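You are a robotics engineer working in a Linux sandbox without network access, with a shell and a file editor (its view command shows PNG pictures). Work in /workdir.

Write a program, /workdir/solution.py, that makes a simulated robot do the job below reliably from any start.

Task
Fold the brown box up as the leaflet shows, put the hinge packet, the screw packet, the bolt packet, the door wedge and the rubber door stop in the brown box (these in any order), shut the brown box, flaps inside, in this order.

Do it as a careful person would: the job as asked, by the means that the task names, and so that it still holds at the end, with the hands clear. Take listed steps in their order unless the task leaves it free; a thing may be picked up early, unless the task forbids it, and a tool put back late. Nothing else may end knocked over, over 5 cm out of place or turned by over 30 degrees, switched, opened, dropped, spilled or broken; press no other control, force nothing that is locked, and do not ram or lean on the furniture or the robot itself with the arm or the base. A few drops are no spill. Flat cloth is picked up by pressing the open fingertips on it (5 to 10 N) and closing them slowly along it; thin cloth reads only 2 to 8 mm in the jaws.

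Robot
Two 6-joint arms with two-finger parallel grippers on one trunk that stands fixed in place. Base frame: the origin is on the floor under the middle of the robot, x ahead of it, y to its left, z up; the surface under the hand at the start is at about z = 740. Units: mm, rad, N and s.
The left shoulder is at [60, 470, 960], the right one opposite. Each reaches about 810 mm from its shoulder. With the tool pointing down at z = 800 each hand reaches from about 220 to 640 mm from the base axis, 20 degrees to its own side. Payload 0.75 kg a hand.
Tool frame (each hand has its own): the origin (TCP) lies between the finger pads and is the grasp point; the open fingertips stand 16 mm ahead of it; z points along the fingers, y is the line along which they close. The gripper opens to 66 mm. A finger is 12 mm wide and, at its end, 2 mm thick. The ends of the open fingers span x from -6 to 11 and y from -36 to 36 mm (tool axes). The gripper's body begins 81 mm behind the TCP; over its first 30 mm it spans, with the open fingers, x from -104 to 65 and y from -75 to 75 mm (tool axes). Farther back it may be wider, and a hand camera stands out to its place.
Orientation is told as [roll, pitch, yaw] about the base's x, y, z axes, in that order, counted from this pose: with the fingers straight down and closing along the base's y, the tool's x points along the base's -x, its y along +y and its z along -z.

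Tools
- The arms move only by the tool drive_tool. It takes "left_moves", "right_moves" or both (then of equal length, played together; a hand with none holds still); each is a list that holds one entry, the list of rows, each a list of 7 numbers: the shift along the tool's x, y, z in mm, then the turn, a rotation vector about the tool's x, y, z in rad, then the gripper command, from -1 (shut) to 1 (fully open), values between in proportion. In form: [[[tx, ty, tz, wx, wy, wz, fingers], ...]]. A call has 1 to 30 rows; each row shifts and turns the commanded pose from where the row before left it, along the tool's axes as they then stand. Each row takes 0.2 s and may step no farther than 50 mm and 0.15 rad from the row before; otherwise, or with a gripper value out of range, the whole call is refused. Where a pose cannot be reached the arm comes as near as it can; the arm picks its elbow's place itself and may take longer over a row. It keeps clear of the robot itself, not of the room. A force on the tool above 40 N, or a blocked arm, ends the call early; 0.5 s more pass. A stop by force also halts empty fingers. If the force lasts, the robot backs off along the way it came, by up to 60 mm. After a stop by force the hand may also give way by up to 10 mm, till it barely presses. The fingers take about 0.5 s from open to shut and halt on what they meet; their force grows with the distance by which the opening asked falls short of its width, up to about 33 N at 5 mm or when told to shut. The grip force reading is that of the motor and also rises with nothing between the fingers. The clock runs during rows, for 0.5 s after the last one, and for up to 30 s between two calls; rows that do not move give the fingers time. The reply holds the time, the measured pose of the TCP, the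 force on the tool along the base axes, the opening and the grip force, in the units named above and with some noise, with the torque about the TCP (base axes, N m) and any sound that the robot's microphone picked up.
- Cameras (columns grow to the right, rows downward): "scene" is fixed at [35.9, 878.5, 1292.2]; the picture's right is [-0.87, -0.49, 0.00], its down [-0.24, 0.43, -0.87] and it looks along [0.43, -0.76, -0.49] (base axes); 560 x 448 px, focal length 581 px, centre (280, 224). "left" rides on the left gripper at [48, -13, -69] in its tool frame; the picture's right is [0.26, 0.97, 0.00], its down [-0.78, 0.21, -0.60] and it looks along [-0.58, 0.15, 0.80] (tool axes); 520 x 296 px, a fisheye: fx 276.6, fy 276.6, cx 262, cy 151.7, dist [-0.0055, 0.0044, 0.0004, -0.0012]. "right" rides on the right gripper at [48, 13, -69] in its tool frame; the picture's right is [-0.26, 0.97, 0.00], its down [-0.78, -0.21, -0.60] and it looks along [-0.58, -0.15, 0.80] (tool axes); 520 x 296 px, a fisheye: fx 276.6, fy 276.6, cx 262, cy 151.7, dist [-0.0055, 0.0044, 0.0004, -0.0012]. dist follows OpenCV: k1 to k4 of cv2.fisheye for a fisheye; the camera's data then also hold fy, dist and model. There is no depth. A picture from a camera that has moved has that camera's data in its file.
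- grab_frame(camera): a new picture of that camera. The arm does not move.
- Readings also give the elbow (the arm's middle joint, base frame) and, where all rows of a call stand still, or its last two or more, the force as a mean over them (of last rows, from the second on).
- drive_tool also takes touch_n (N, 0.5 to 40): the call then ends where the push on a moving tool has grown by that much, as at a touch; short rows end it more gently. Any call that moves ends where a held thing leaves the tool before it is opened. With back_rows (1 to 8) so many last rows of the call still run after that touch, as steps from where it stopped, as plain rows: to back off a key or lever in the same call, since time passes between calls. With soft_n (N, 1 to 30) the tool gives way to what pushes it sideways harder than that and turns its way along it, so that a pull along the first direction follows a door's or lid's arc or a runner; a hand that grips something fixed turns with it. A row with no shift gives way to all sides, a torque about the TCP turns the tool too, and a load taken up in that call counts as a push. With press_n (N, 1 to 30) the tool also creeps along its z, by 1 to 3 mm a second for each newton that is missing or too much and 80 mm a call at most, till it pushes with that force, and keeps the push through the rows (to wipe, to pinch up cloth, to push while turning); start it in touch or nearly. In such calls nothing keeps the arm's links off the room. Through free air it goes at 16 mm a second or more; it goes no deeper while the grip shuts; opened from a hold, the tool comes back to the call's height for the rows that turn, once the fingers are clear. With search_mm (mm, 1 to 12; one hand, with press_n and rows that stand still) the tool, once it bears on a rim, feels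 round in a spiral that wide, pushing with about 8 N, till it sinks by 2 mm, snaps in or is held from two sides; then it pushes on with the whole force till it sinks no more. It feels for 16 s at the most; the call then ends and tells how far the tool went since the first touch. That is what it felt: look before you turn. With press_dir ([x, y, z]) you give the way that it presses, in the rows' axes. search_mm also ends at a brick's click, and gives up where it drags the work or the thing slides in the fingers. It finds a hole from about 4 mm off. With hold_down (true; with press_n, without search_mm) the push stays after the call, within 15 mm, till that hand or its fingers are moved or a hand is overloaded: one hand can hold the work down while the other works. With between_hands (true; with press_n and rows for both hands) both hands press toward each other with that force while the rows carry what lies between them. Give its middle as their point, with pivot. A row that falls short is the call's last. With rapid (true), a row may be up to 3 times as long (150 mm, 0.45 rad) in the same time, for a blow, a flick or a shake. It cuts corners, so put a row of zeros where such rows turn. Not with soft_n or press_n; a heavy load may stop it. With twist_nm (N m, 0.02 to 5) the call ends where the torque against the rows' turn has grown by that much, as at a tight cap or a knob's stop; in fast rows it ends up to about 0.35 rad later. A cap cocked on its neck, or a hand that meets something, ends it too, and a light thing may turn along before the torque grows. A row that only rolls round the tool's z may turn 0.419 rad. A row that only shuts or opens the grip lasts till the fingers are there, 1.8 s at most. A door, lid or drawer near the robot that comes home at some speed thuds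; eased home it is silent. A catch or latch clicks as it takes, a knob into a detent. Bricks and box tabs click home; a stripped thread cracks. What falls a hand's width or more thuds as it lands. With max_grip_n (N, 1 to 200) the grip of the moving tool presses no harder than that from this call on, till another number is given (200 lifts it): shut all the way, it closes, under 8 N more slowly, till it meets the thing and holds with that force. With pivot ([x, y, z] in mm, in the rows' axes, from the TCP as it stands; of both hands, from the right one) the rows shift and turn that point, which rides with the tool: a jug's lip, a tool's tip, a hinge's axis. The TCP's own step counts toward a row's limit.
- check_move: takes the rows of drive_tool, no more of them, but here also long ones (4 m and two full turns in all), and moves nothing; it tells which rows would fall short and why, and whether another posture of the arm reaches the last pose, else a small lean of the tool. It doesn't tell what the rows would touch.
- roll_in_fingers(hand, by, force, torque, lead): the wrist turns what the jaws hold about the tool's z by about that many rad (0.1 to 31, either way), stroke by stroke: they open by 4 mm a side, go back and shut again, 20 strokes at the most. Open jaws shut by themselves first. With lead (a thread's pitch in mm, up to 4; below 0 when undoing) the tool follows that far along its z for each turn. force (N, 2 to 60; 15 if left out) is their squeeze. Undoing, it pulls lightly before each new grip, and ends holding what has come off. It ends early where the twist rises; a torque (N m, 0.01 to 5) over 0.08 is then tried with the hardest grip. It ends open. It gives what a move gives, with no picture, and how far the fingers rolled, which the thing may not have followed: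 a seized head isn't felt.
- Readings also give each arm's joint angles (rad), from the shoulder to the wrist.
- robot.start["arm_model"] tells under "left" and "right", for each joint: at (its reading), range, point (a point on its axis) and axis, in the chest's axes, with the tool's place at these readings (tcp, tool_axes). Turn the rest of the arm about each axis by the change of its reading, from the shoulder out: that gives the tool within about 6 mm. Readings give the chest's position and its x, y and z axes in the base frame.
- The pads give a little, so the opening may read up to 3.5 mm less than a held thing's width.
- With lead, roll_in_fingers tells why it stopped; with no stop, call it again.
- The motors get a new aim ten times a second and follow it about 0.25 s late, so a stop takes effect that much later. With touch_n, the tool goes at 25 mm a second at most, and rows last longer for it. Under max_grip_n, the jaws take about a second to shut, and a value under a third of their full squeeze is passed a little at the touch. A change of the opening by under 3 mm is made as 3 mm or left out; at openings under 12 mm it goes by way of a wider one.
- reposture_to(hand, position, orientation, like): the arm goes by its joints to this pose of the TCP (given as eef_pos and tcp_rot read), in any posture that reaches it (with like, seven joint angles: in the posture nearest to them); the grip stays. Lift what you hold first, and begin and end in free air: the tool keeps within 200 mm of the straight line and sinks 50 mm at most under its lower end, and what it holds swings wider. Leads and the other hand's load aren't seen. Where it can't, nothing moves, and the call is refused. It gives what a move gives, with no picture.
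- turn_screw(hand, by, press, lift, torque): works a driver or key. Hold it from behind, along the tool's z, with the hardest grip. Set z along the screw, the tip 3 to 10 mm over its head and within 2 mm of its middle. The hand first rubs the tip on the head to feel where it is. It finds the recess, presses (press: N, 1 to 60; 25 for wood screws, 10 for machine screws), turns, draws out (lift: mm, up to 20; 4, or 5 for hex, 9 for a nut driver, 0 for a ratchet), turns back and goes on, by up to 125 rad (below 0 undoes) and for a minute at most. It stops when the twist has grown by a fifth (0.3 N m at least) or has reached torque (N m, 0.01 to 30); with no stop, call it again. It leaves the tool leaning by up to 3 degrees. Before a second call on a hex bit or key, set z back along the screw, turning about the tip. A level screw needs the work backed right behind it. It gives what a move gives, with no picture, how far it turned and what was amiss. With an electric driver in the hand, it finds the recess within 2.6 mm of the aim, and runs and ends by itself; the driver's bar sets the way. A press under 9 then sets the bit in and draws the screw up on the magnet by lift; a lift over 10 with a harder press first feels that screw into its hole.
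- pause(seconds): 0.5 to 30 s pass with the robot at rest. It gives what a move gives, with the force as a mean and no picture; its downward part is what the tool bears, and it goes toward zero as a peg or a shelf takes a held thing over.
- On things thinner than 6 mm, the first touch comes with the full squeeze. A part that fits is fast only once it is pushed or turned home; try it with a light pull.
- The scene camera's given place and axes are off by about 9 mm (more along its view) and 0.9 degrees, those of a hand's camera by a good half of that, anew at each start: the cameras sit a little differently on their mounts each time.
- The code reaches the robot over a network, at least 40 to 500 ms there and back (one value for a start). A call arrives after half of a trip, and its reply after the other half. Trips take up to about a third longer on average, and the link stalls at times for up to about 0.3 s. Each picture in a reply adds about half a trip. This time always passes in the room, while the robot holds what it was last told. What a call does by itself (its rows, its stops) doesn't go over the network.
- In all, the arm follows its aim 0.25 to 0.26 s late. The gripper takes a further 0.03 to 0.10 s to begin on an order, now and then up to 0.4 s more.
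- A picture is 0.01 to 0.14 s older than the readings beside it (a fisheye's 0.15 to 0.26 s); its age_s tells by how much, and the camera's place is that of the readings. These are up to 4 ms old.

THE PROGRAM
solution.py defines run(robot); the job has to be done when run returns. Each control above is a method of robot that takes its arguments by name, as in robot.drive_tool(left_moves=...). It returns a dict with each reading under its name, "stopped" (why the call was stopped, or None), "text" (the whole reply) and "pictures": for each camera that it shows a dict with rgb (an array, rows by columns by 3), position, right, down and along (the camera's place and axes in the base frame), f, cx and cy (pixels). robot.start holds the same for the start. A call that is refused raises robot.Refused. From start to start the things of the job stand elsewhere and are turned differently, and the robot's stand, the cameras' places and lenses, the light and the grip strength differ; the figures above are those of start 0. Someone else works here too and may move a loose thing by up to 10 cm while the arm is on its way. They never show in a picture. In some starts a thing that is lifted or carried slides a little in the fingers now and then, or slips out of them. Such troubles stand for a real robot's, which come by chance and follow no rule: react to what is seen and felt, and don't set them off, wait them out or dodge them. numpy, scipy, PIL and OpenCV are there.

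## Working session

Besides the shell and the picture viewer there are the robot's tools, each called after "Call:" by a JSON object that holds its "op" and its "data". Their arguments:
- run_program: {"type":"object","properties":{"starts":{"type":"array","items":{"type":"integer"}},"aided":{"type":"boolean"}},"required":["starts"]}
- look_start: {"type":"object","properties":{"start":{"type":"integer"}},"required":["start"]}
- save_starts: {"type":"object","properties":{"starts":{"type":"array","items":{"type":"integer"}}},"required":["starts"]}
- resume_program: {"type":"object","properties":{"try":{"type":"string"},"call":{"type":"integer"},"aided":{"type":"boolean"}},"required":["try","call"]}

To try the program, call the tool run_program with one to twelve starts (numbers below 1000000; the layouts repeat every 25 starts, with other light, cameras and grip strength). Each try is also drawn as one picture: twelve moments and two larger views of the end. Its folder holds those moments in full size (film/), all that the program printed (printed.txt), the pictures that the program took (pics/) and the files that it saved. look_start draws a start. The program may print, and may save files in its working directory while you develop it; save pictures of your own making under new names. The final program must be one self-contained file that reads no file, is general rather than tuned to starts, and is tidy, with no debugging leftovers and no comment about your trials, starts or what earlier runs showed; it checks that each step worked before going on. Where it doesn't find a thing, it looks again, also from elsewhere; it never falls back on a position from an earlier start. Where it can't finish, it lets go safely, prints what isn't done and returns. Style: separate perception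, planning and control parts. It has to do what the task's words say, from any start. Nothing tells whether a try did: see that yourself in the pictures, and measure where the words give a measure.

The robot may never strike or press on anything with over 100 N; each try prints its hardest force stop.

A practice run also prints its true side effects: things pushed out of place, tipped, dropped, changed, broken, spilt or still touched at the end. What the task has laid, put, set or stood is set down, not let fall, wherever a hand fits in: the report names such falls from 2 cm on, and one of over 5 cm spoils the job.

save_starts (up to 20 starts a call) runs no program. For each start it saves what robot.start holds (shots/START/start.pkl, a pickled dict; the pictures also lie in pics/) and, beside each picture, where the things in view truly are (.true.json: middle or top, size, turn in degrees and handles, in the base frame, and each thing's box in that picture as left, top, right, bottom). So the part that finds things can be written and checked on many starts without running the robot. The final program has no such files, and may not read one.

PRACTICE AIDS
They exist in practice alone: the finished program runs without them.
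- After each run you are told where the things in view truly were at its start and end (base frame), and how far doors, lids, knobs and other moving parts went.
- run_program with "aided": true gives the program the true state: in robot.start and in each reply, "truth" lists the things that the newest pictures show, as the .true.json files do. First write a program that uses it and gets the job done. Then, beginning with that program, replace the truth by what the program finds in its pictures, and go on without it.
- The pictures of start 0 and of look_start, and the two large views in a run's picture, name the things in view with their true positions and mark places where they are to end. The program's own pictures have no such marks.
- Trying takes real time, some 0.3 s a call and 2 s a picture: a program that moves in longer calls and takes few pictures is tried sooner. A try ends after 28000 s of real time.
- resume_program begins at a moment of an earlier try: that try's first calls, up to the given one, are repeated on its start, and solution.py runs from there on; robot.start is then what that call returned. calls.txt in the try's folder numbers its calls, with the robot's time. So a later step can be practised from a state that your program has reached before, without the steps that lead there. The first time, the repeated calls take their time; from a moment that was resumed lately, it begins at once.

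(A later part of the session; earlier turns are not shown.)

View /workdir/dev/sheet_083_0.png

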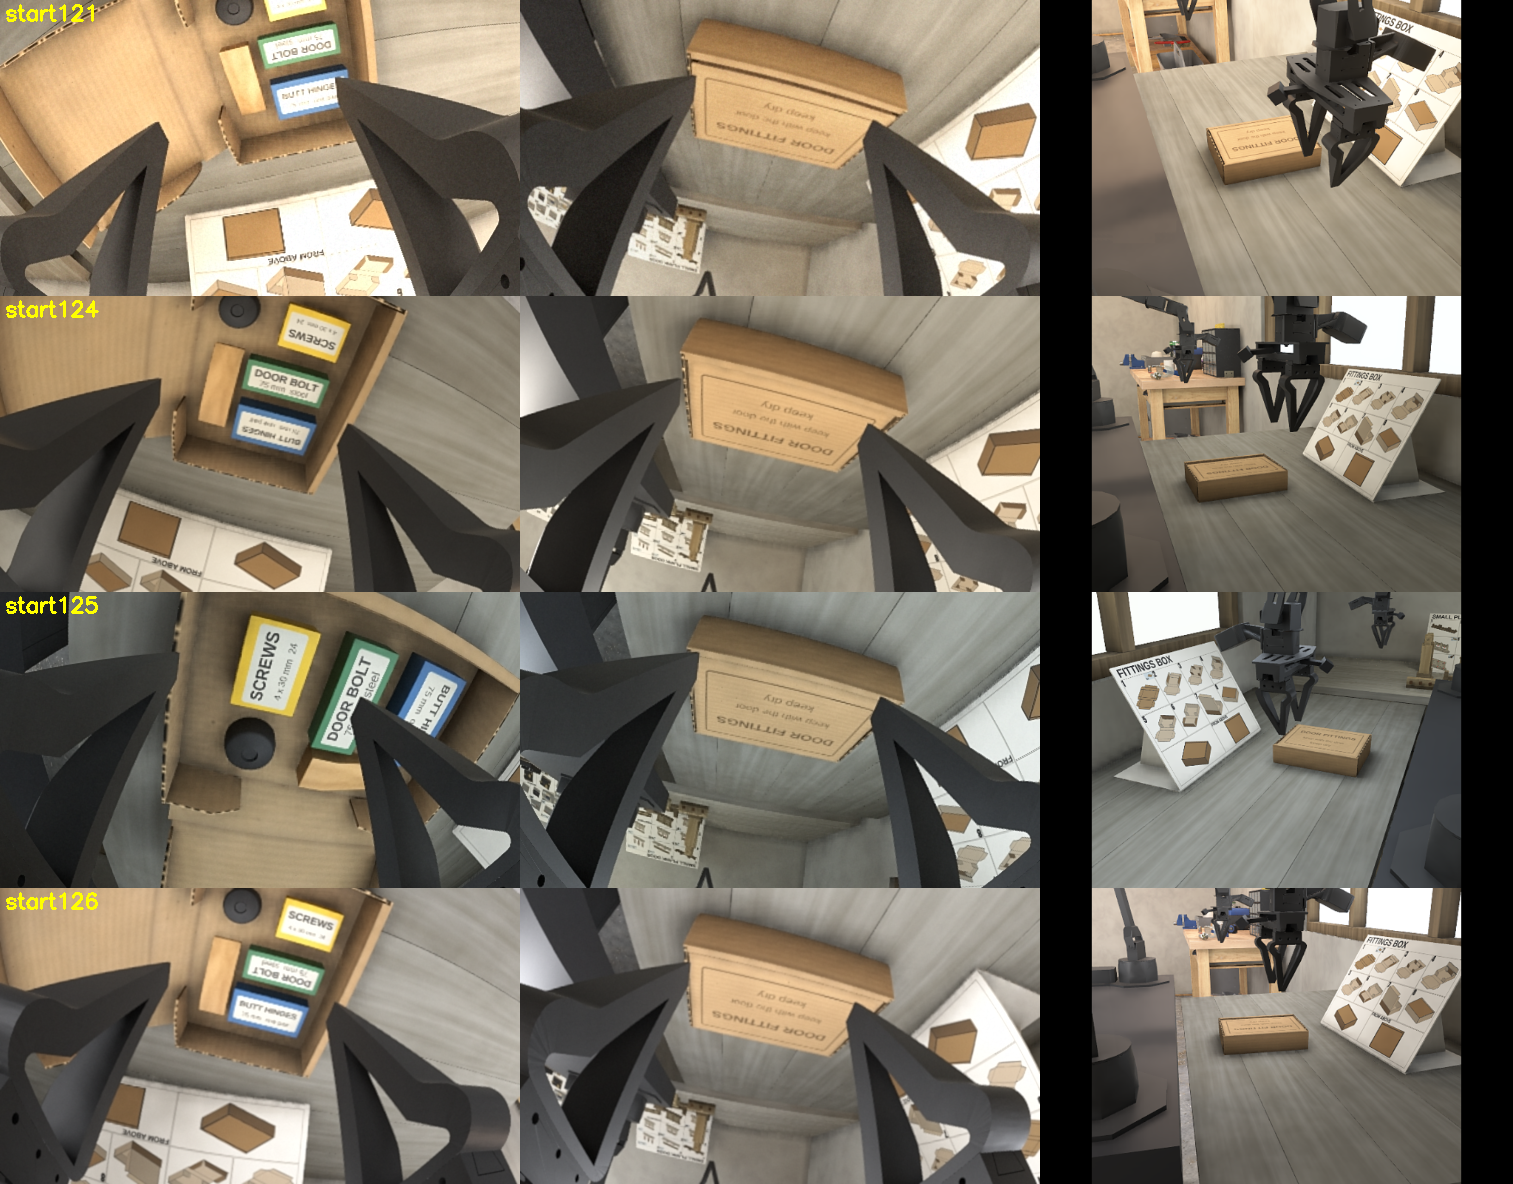

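View /workdir/dev/sheet_083_1.png

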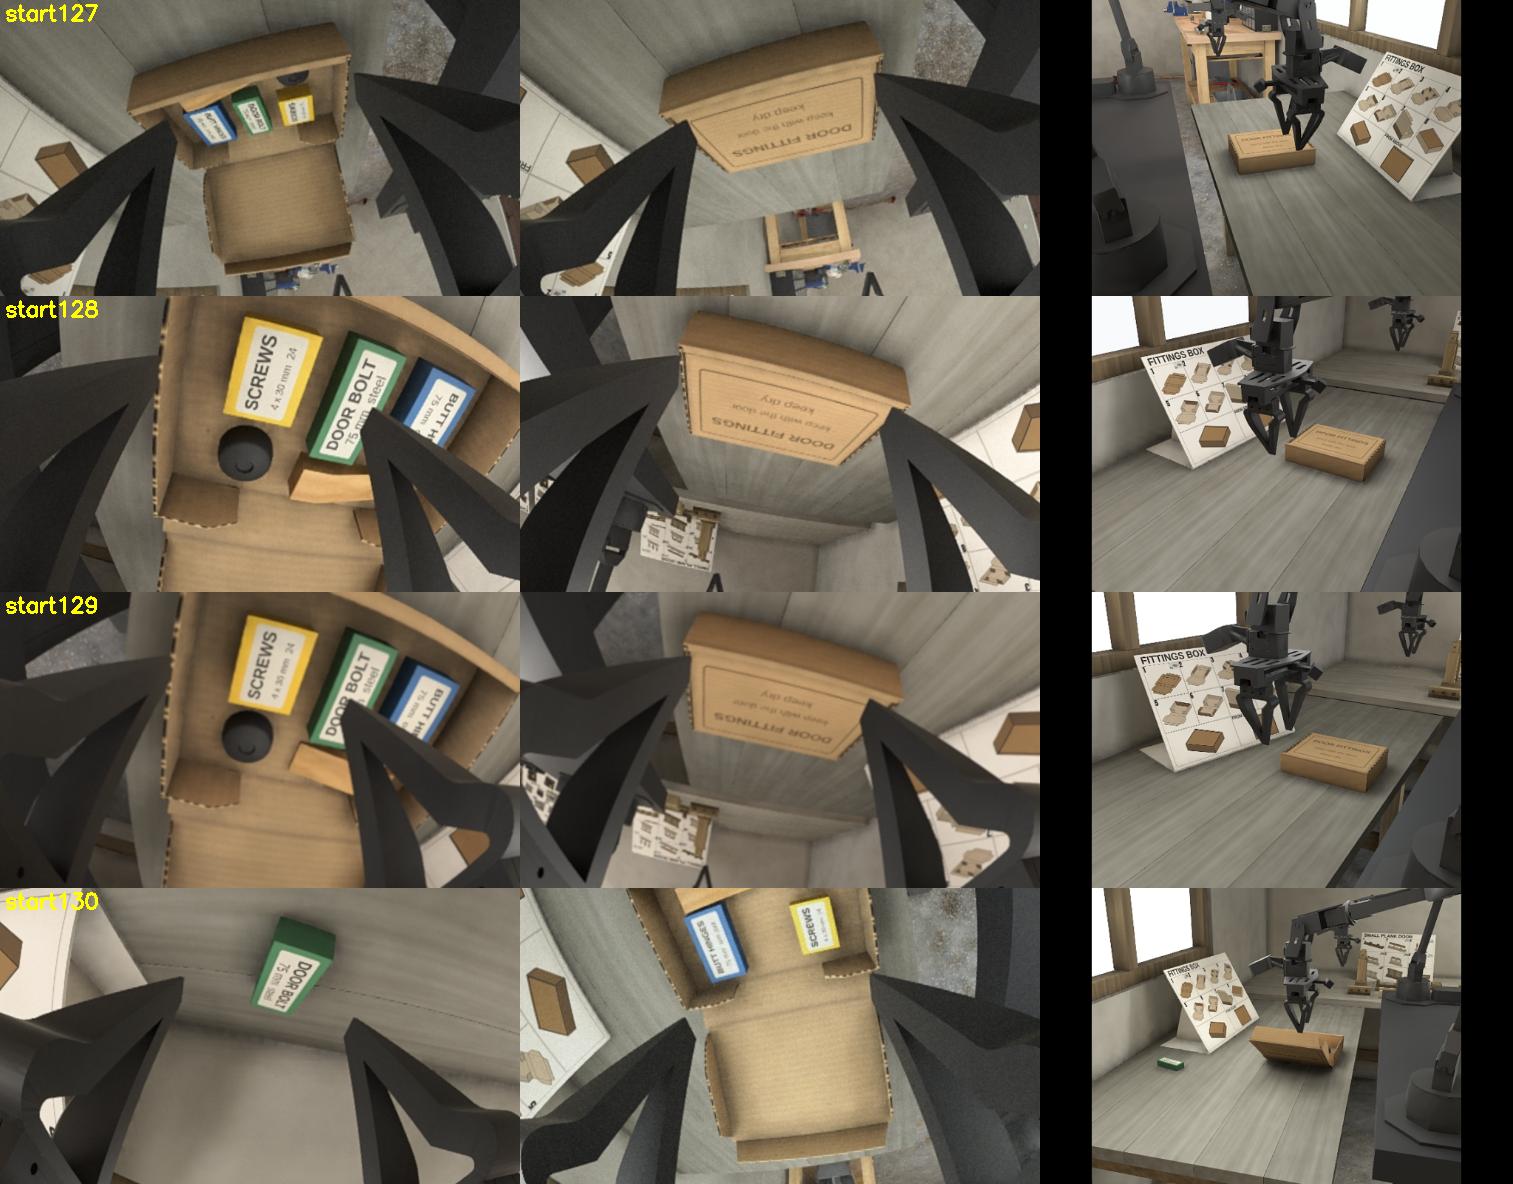

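View /workdir/dev/sheet_083_2.png

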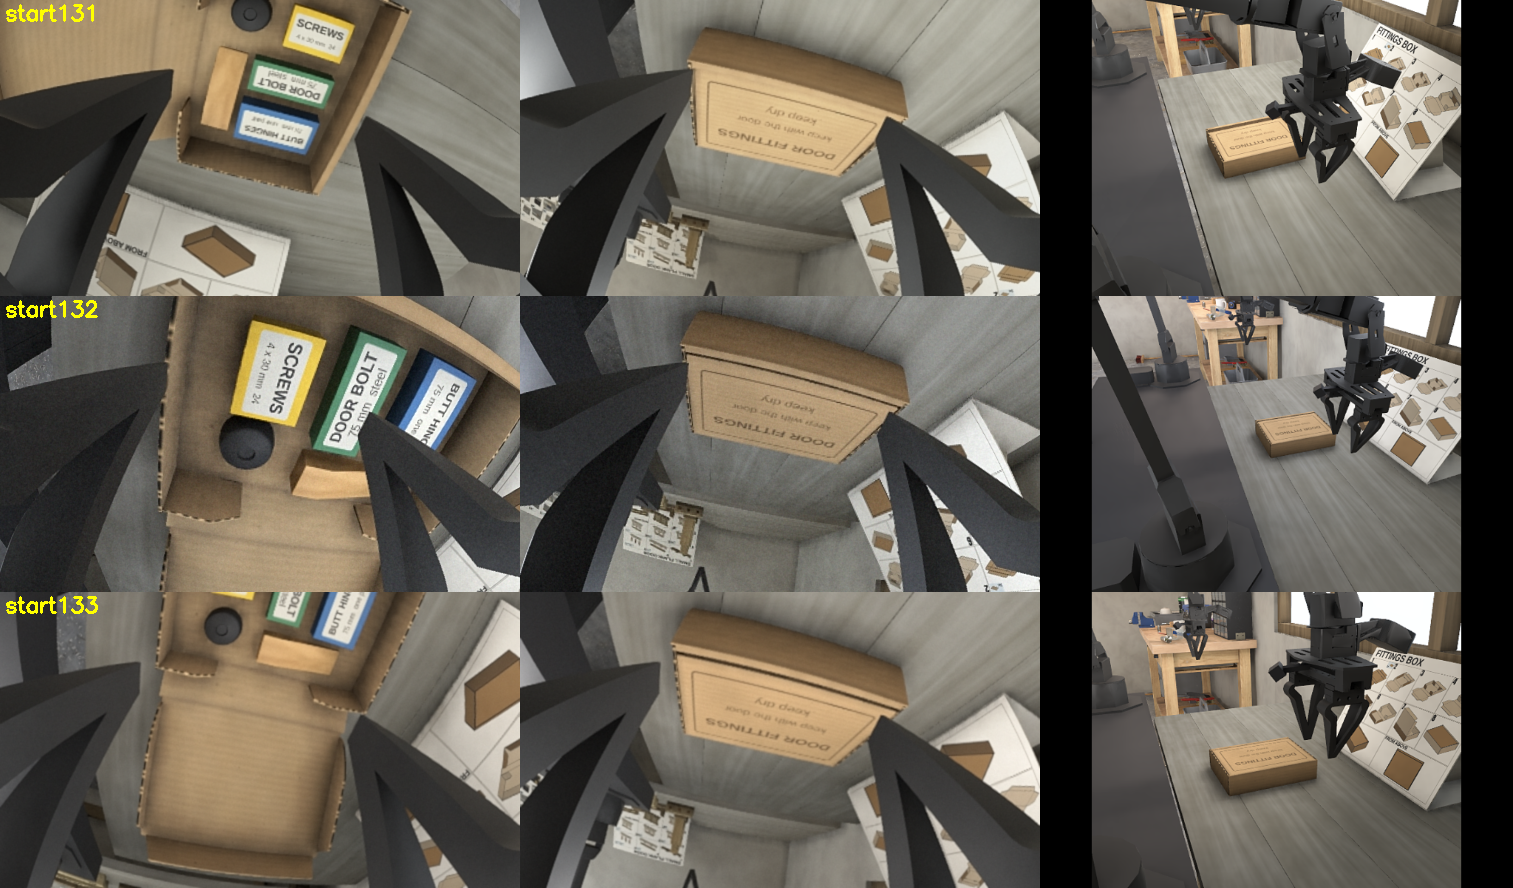

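View /workdir/runs/083_start130/film.png

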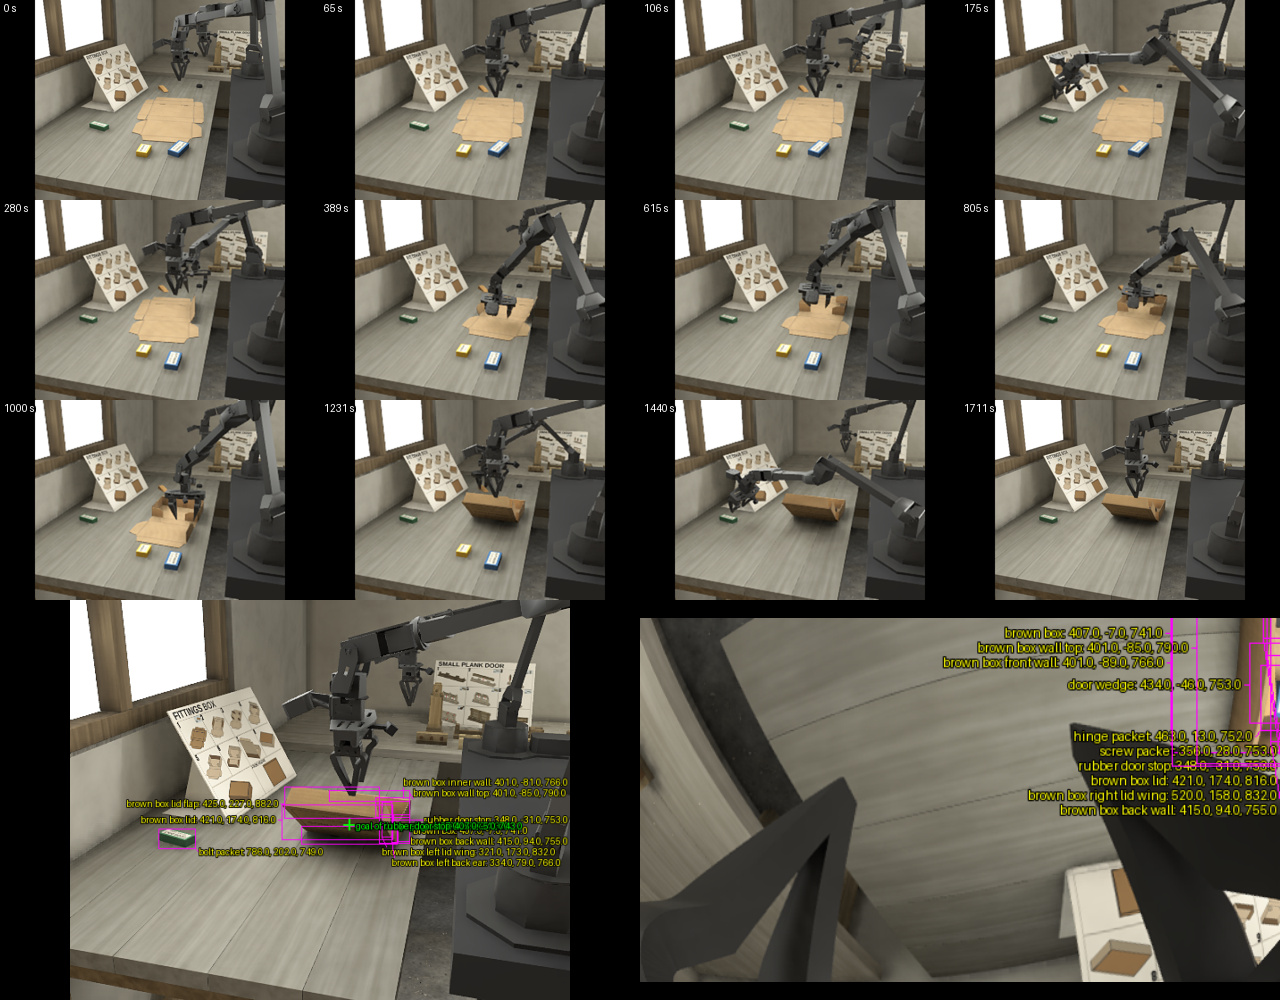

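```bash
cd /workdir; cut -c1-200 runs/083_start130/calls.txt | sed -n 36,75p; grep -nE "open\(|pickle|imwrite|imread|np\.load|truth|\.save\(" solution.py | head; wc -l solution.py
```

```text
36 113.7 s grab_frame
37 119.5 s drive_tool
38 119.8 s grab_frame
39 129.3 s drive_tool
40 131.0 s drive_tool
41 131.2 s grab_frame
42 132.9 s drive_tool
43 134.4 s drive_tool
44 134.7 s grab_frame
45 136.5 s drive_tool
46 140.3 s drive_tool
47 140.5 s grab_frame
48 144.2 s drive_tool
49 144.5 s grab_frame
50 148.2 s drive_tool
51 148.5 s grab_frame
52 152.2 s drive_tool
53 152.4 s grab_frame
54 154.9 s drive_tool
55 157.3 s drive_tool
56 159.3 s drive_tool
57 162.7 s drive_tool
58 165.7 s drive_tool
59 168.7 s drive_tool
60 168.9 s grab_frame
61 171.0 s drive_tool
62 171.2 s grab_frame
63 175.2 s drive_tool
64 178.3 s drive_tool
65 181.8 s drive_tool
66 182.1 s grab_frame
67 185.8 s drive_tool
68 188.8 s drive_tool
69 192.4 s drive_tool
70 192.6 s grab_frame
71 199.7 s drive_tool
72 202.0 s drive_tool
73 204.2 s drive_tool
74 205.3 s drive_tool
75 206.9 s drive_tool
2541 solution.py
```

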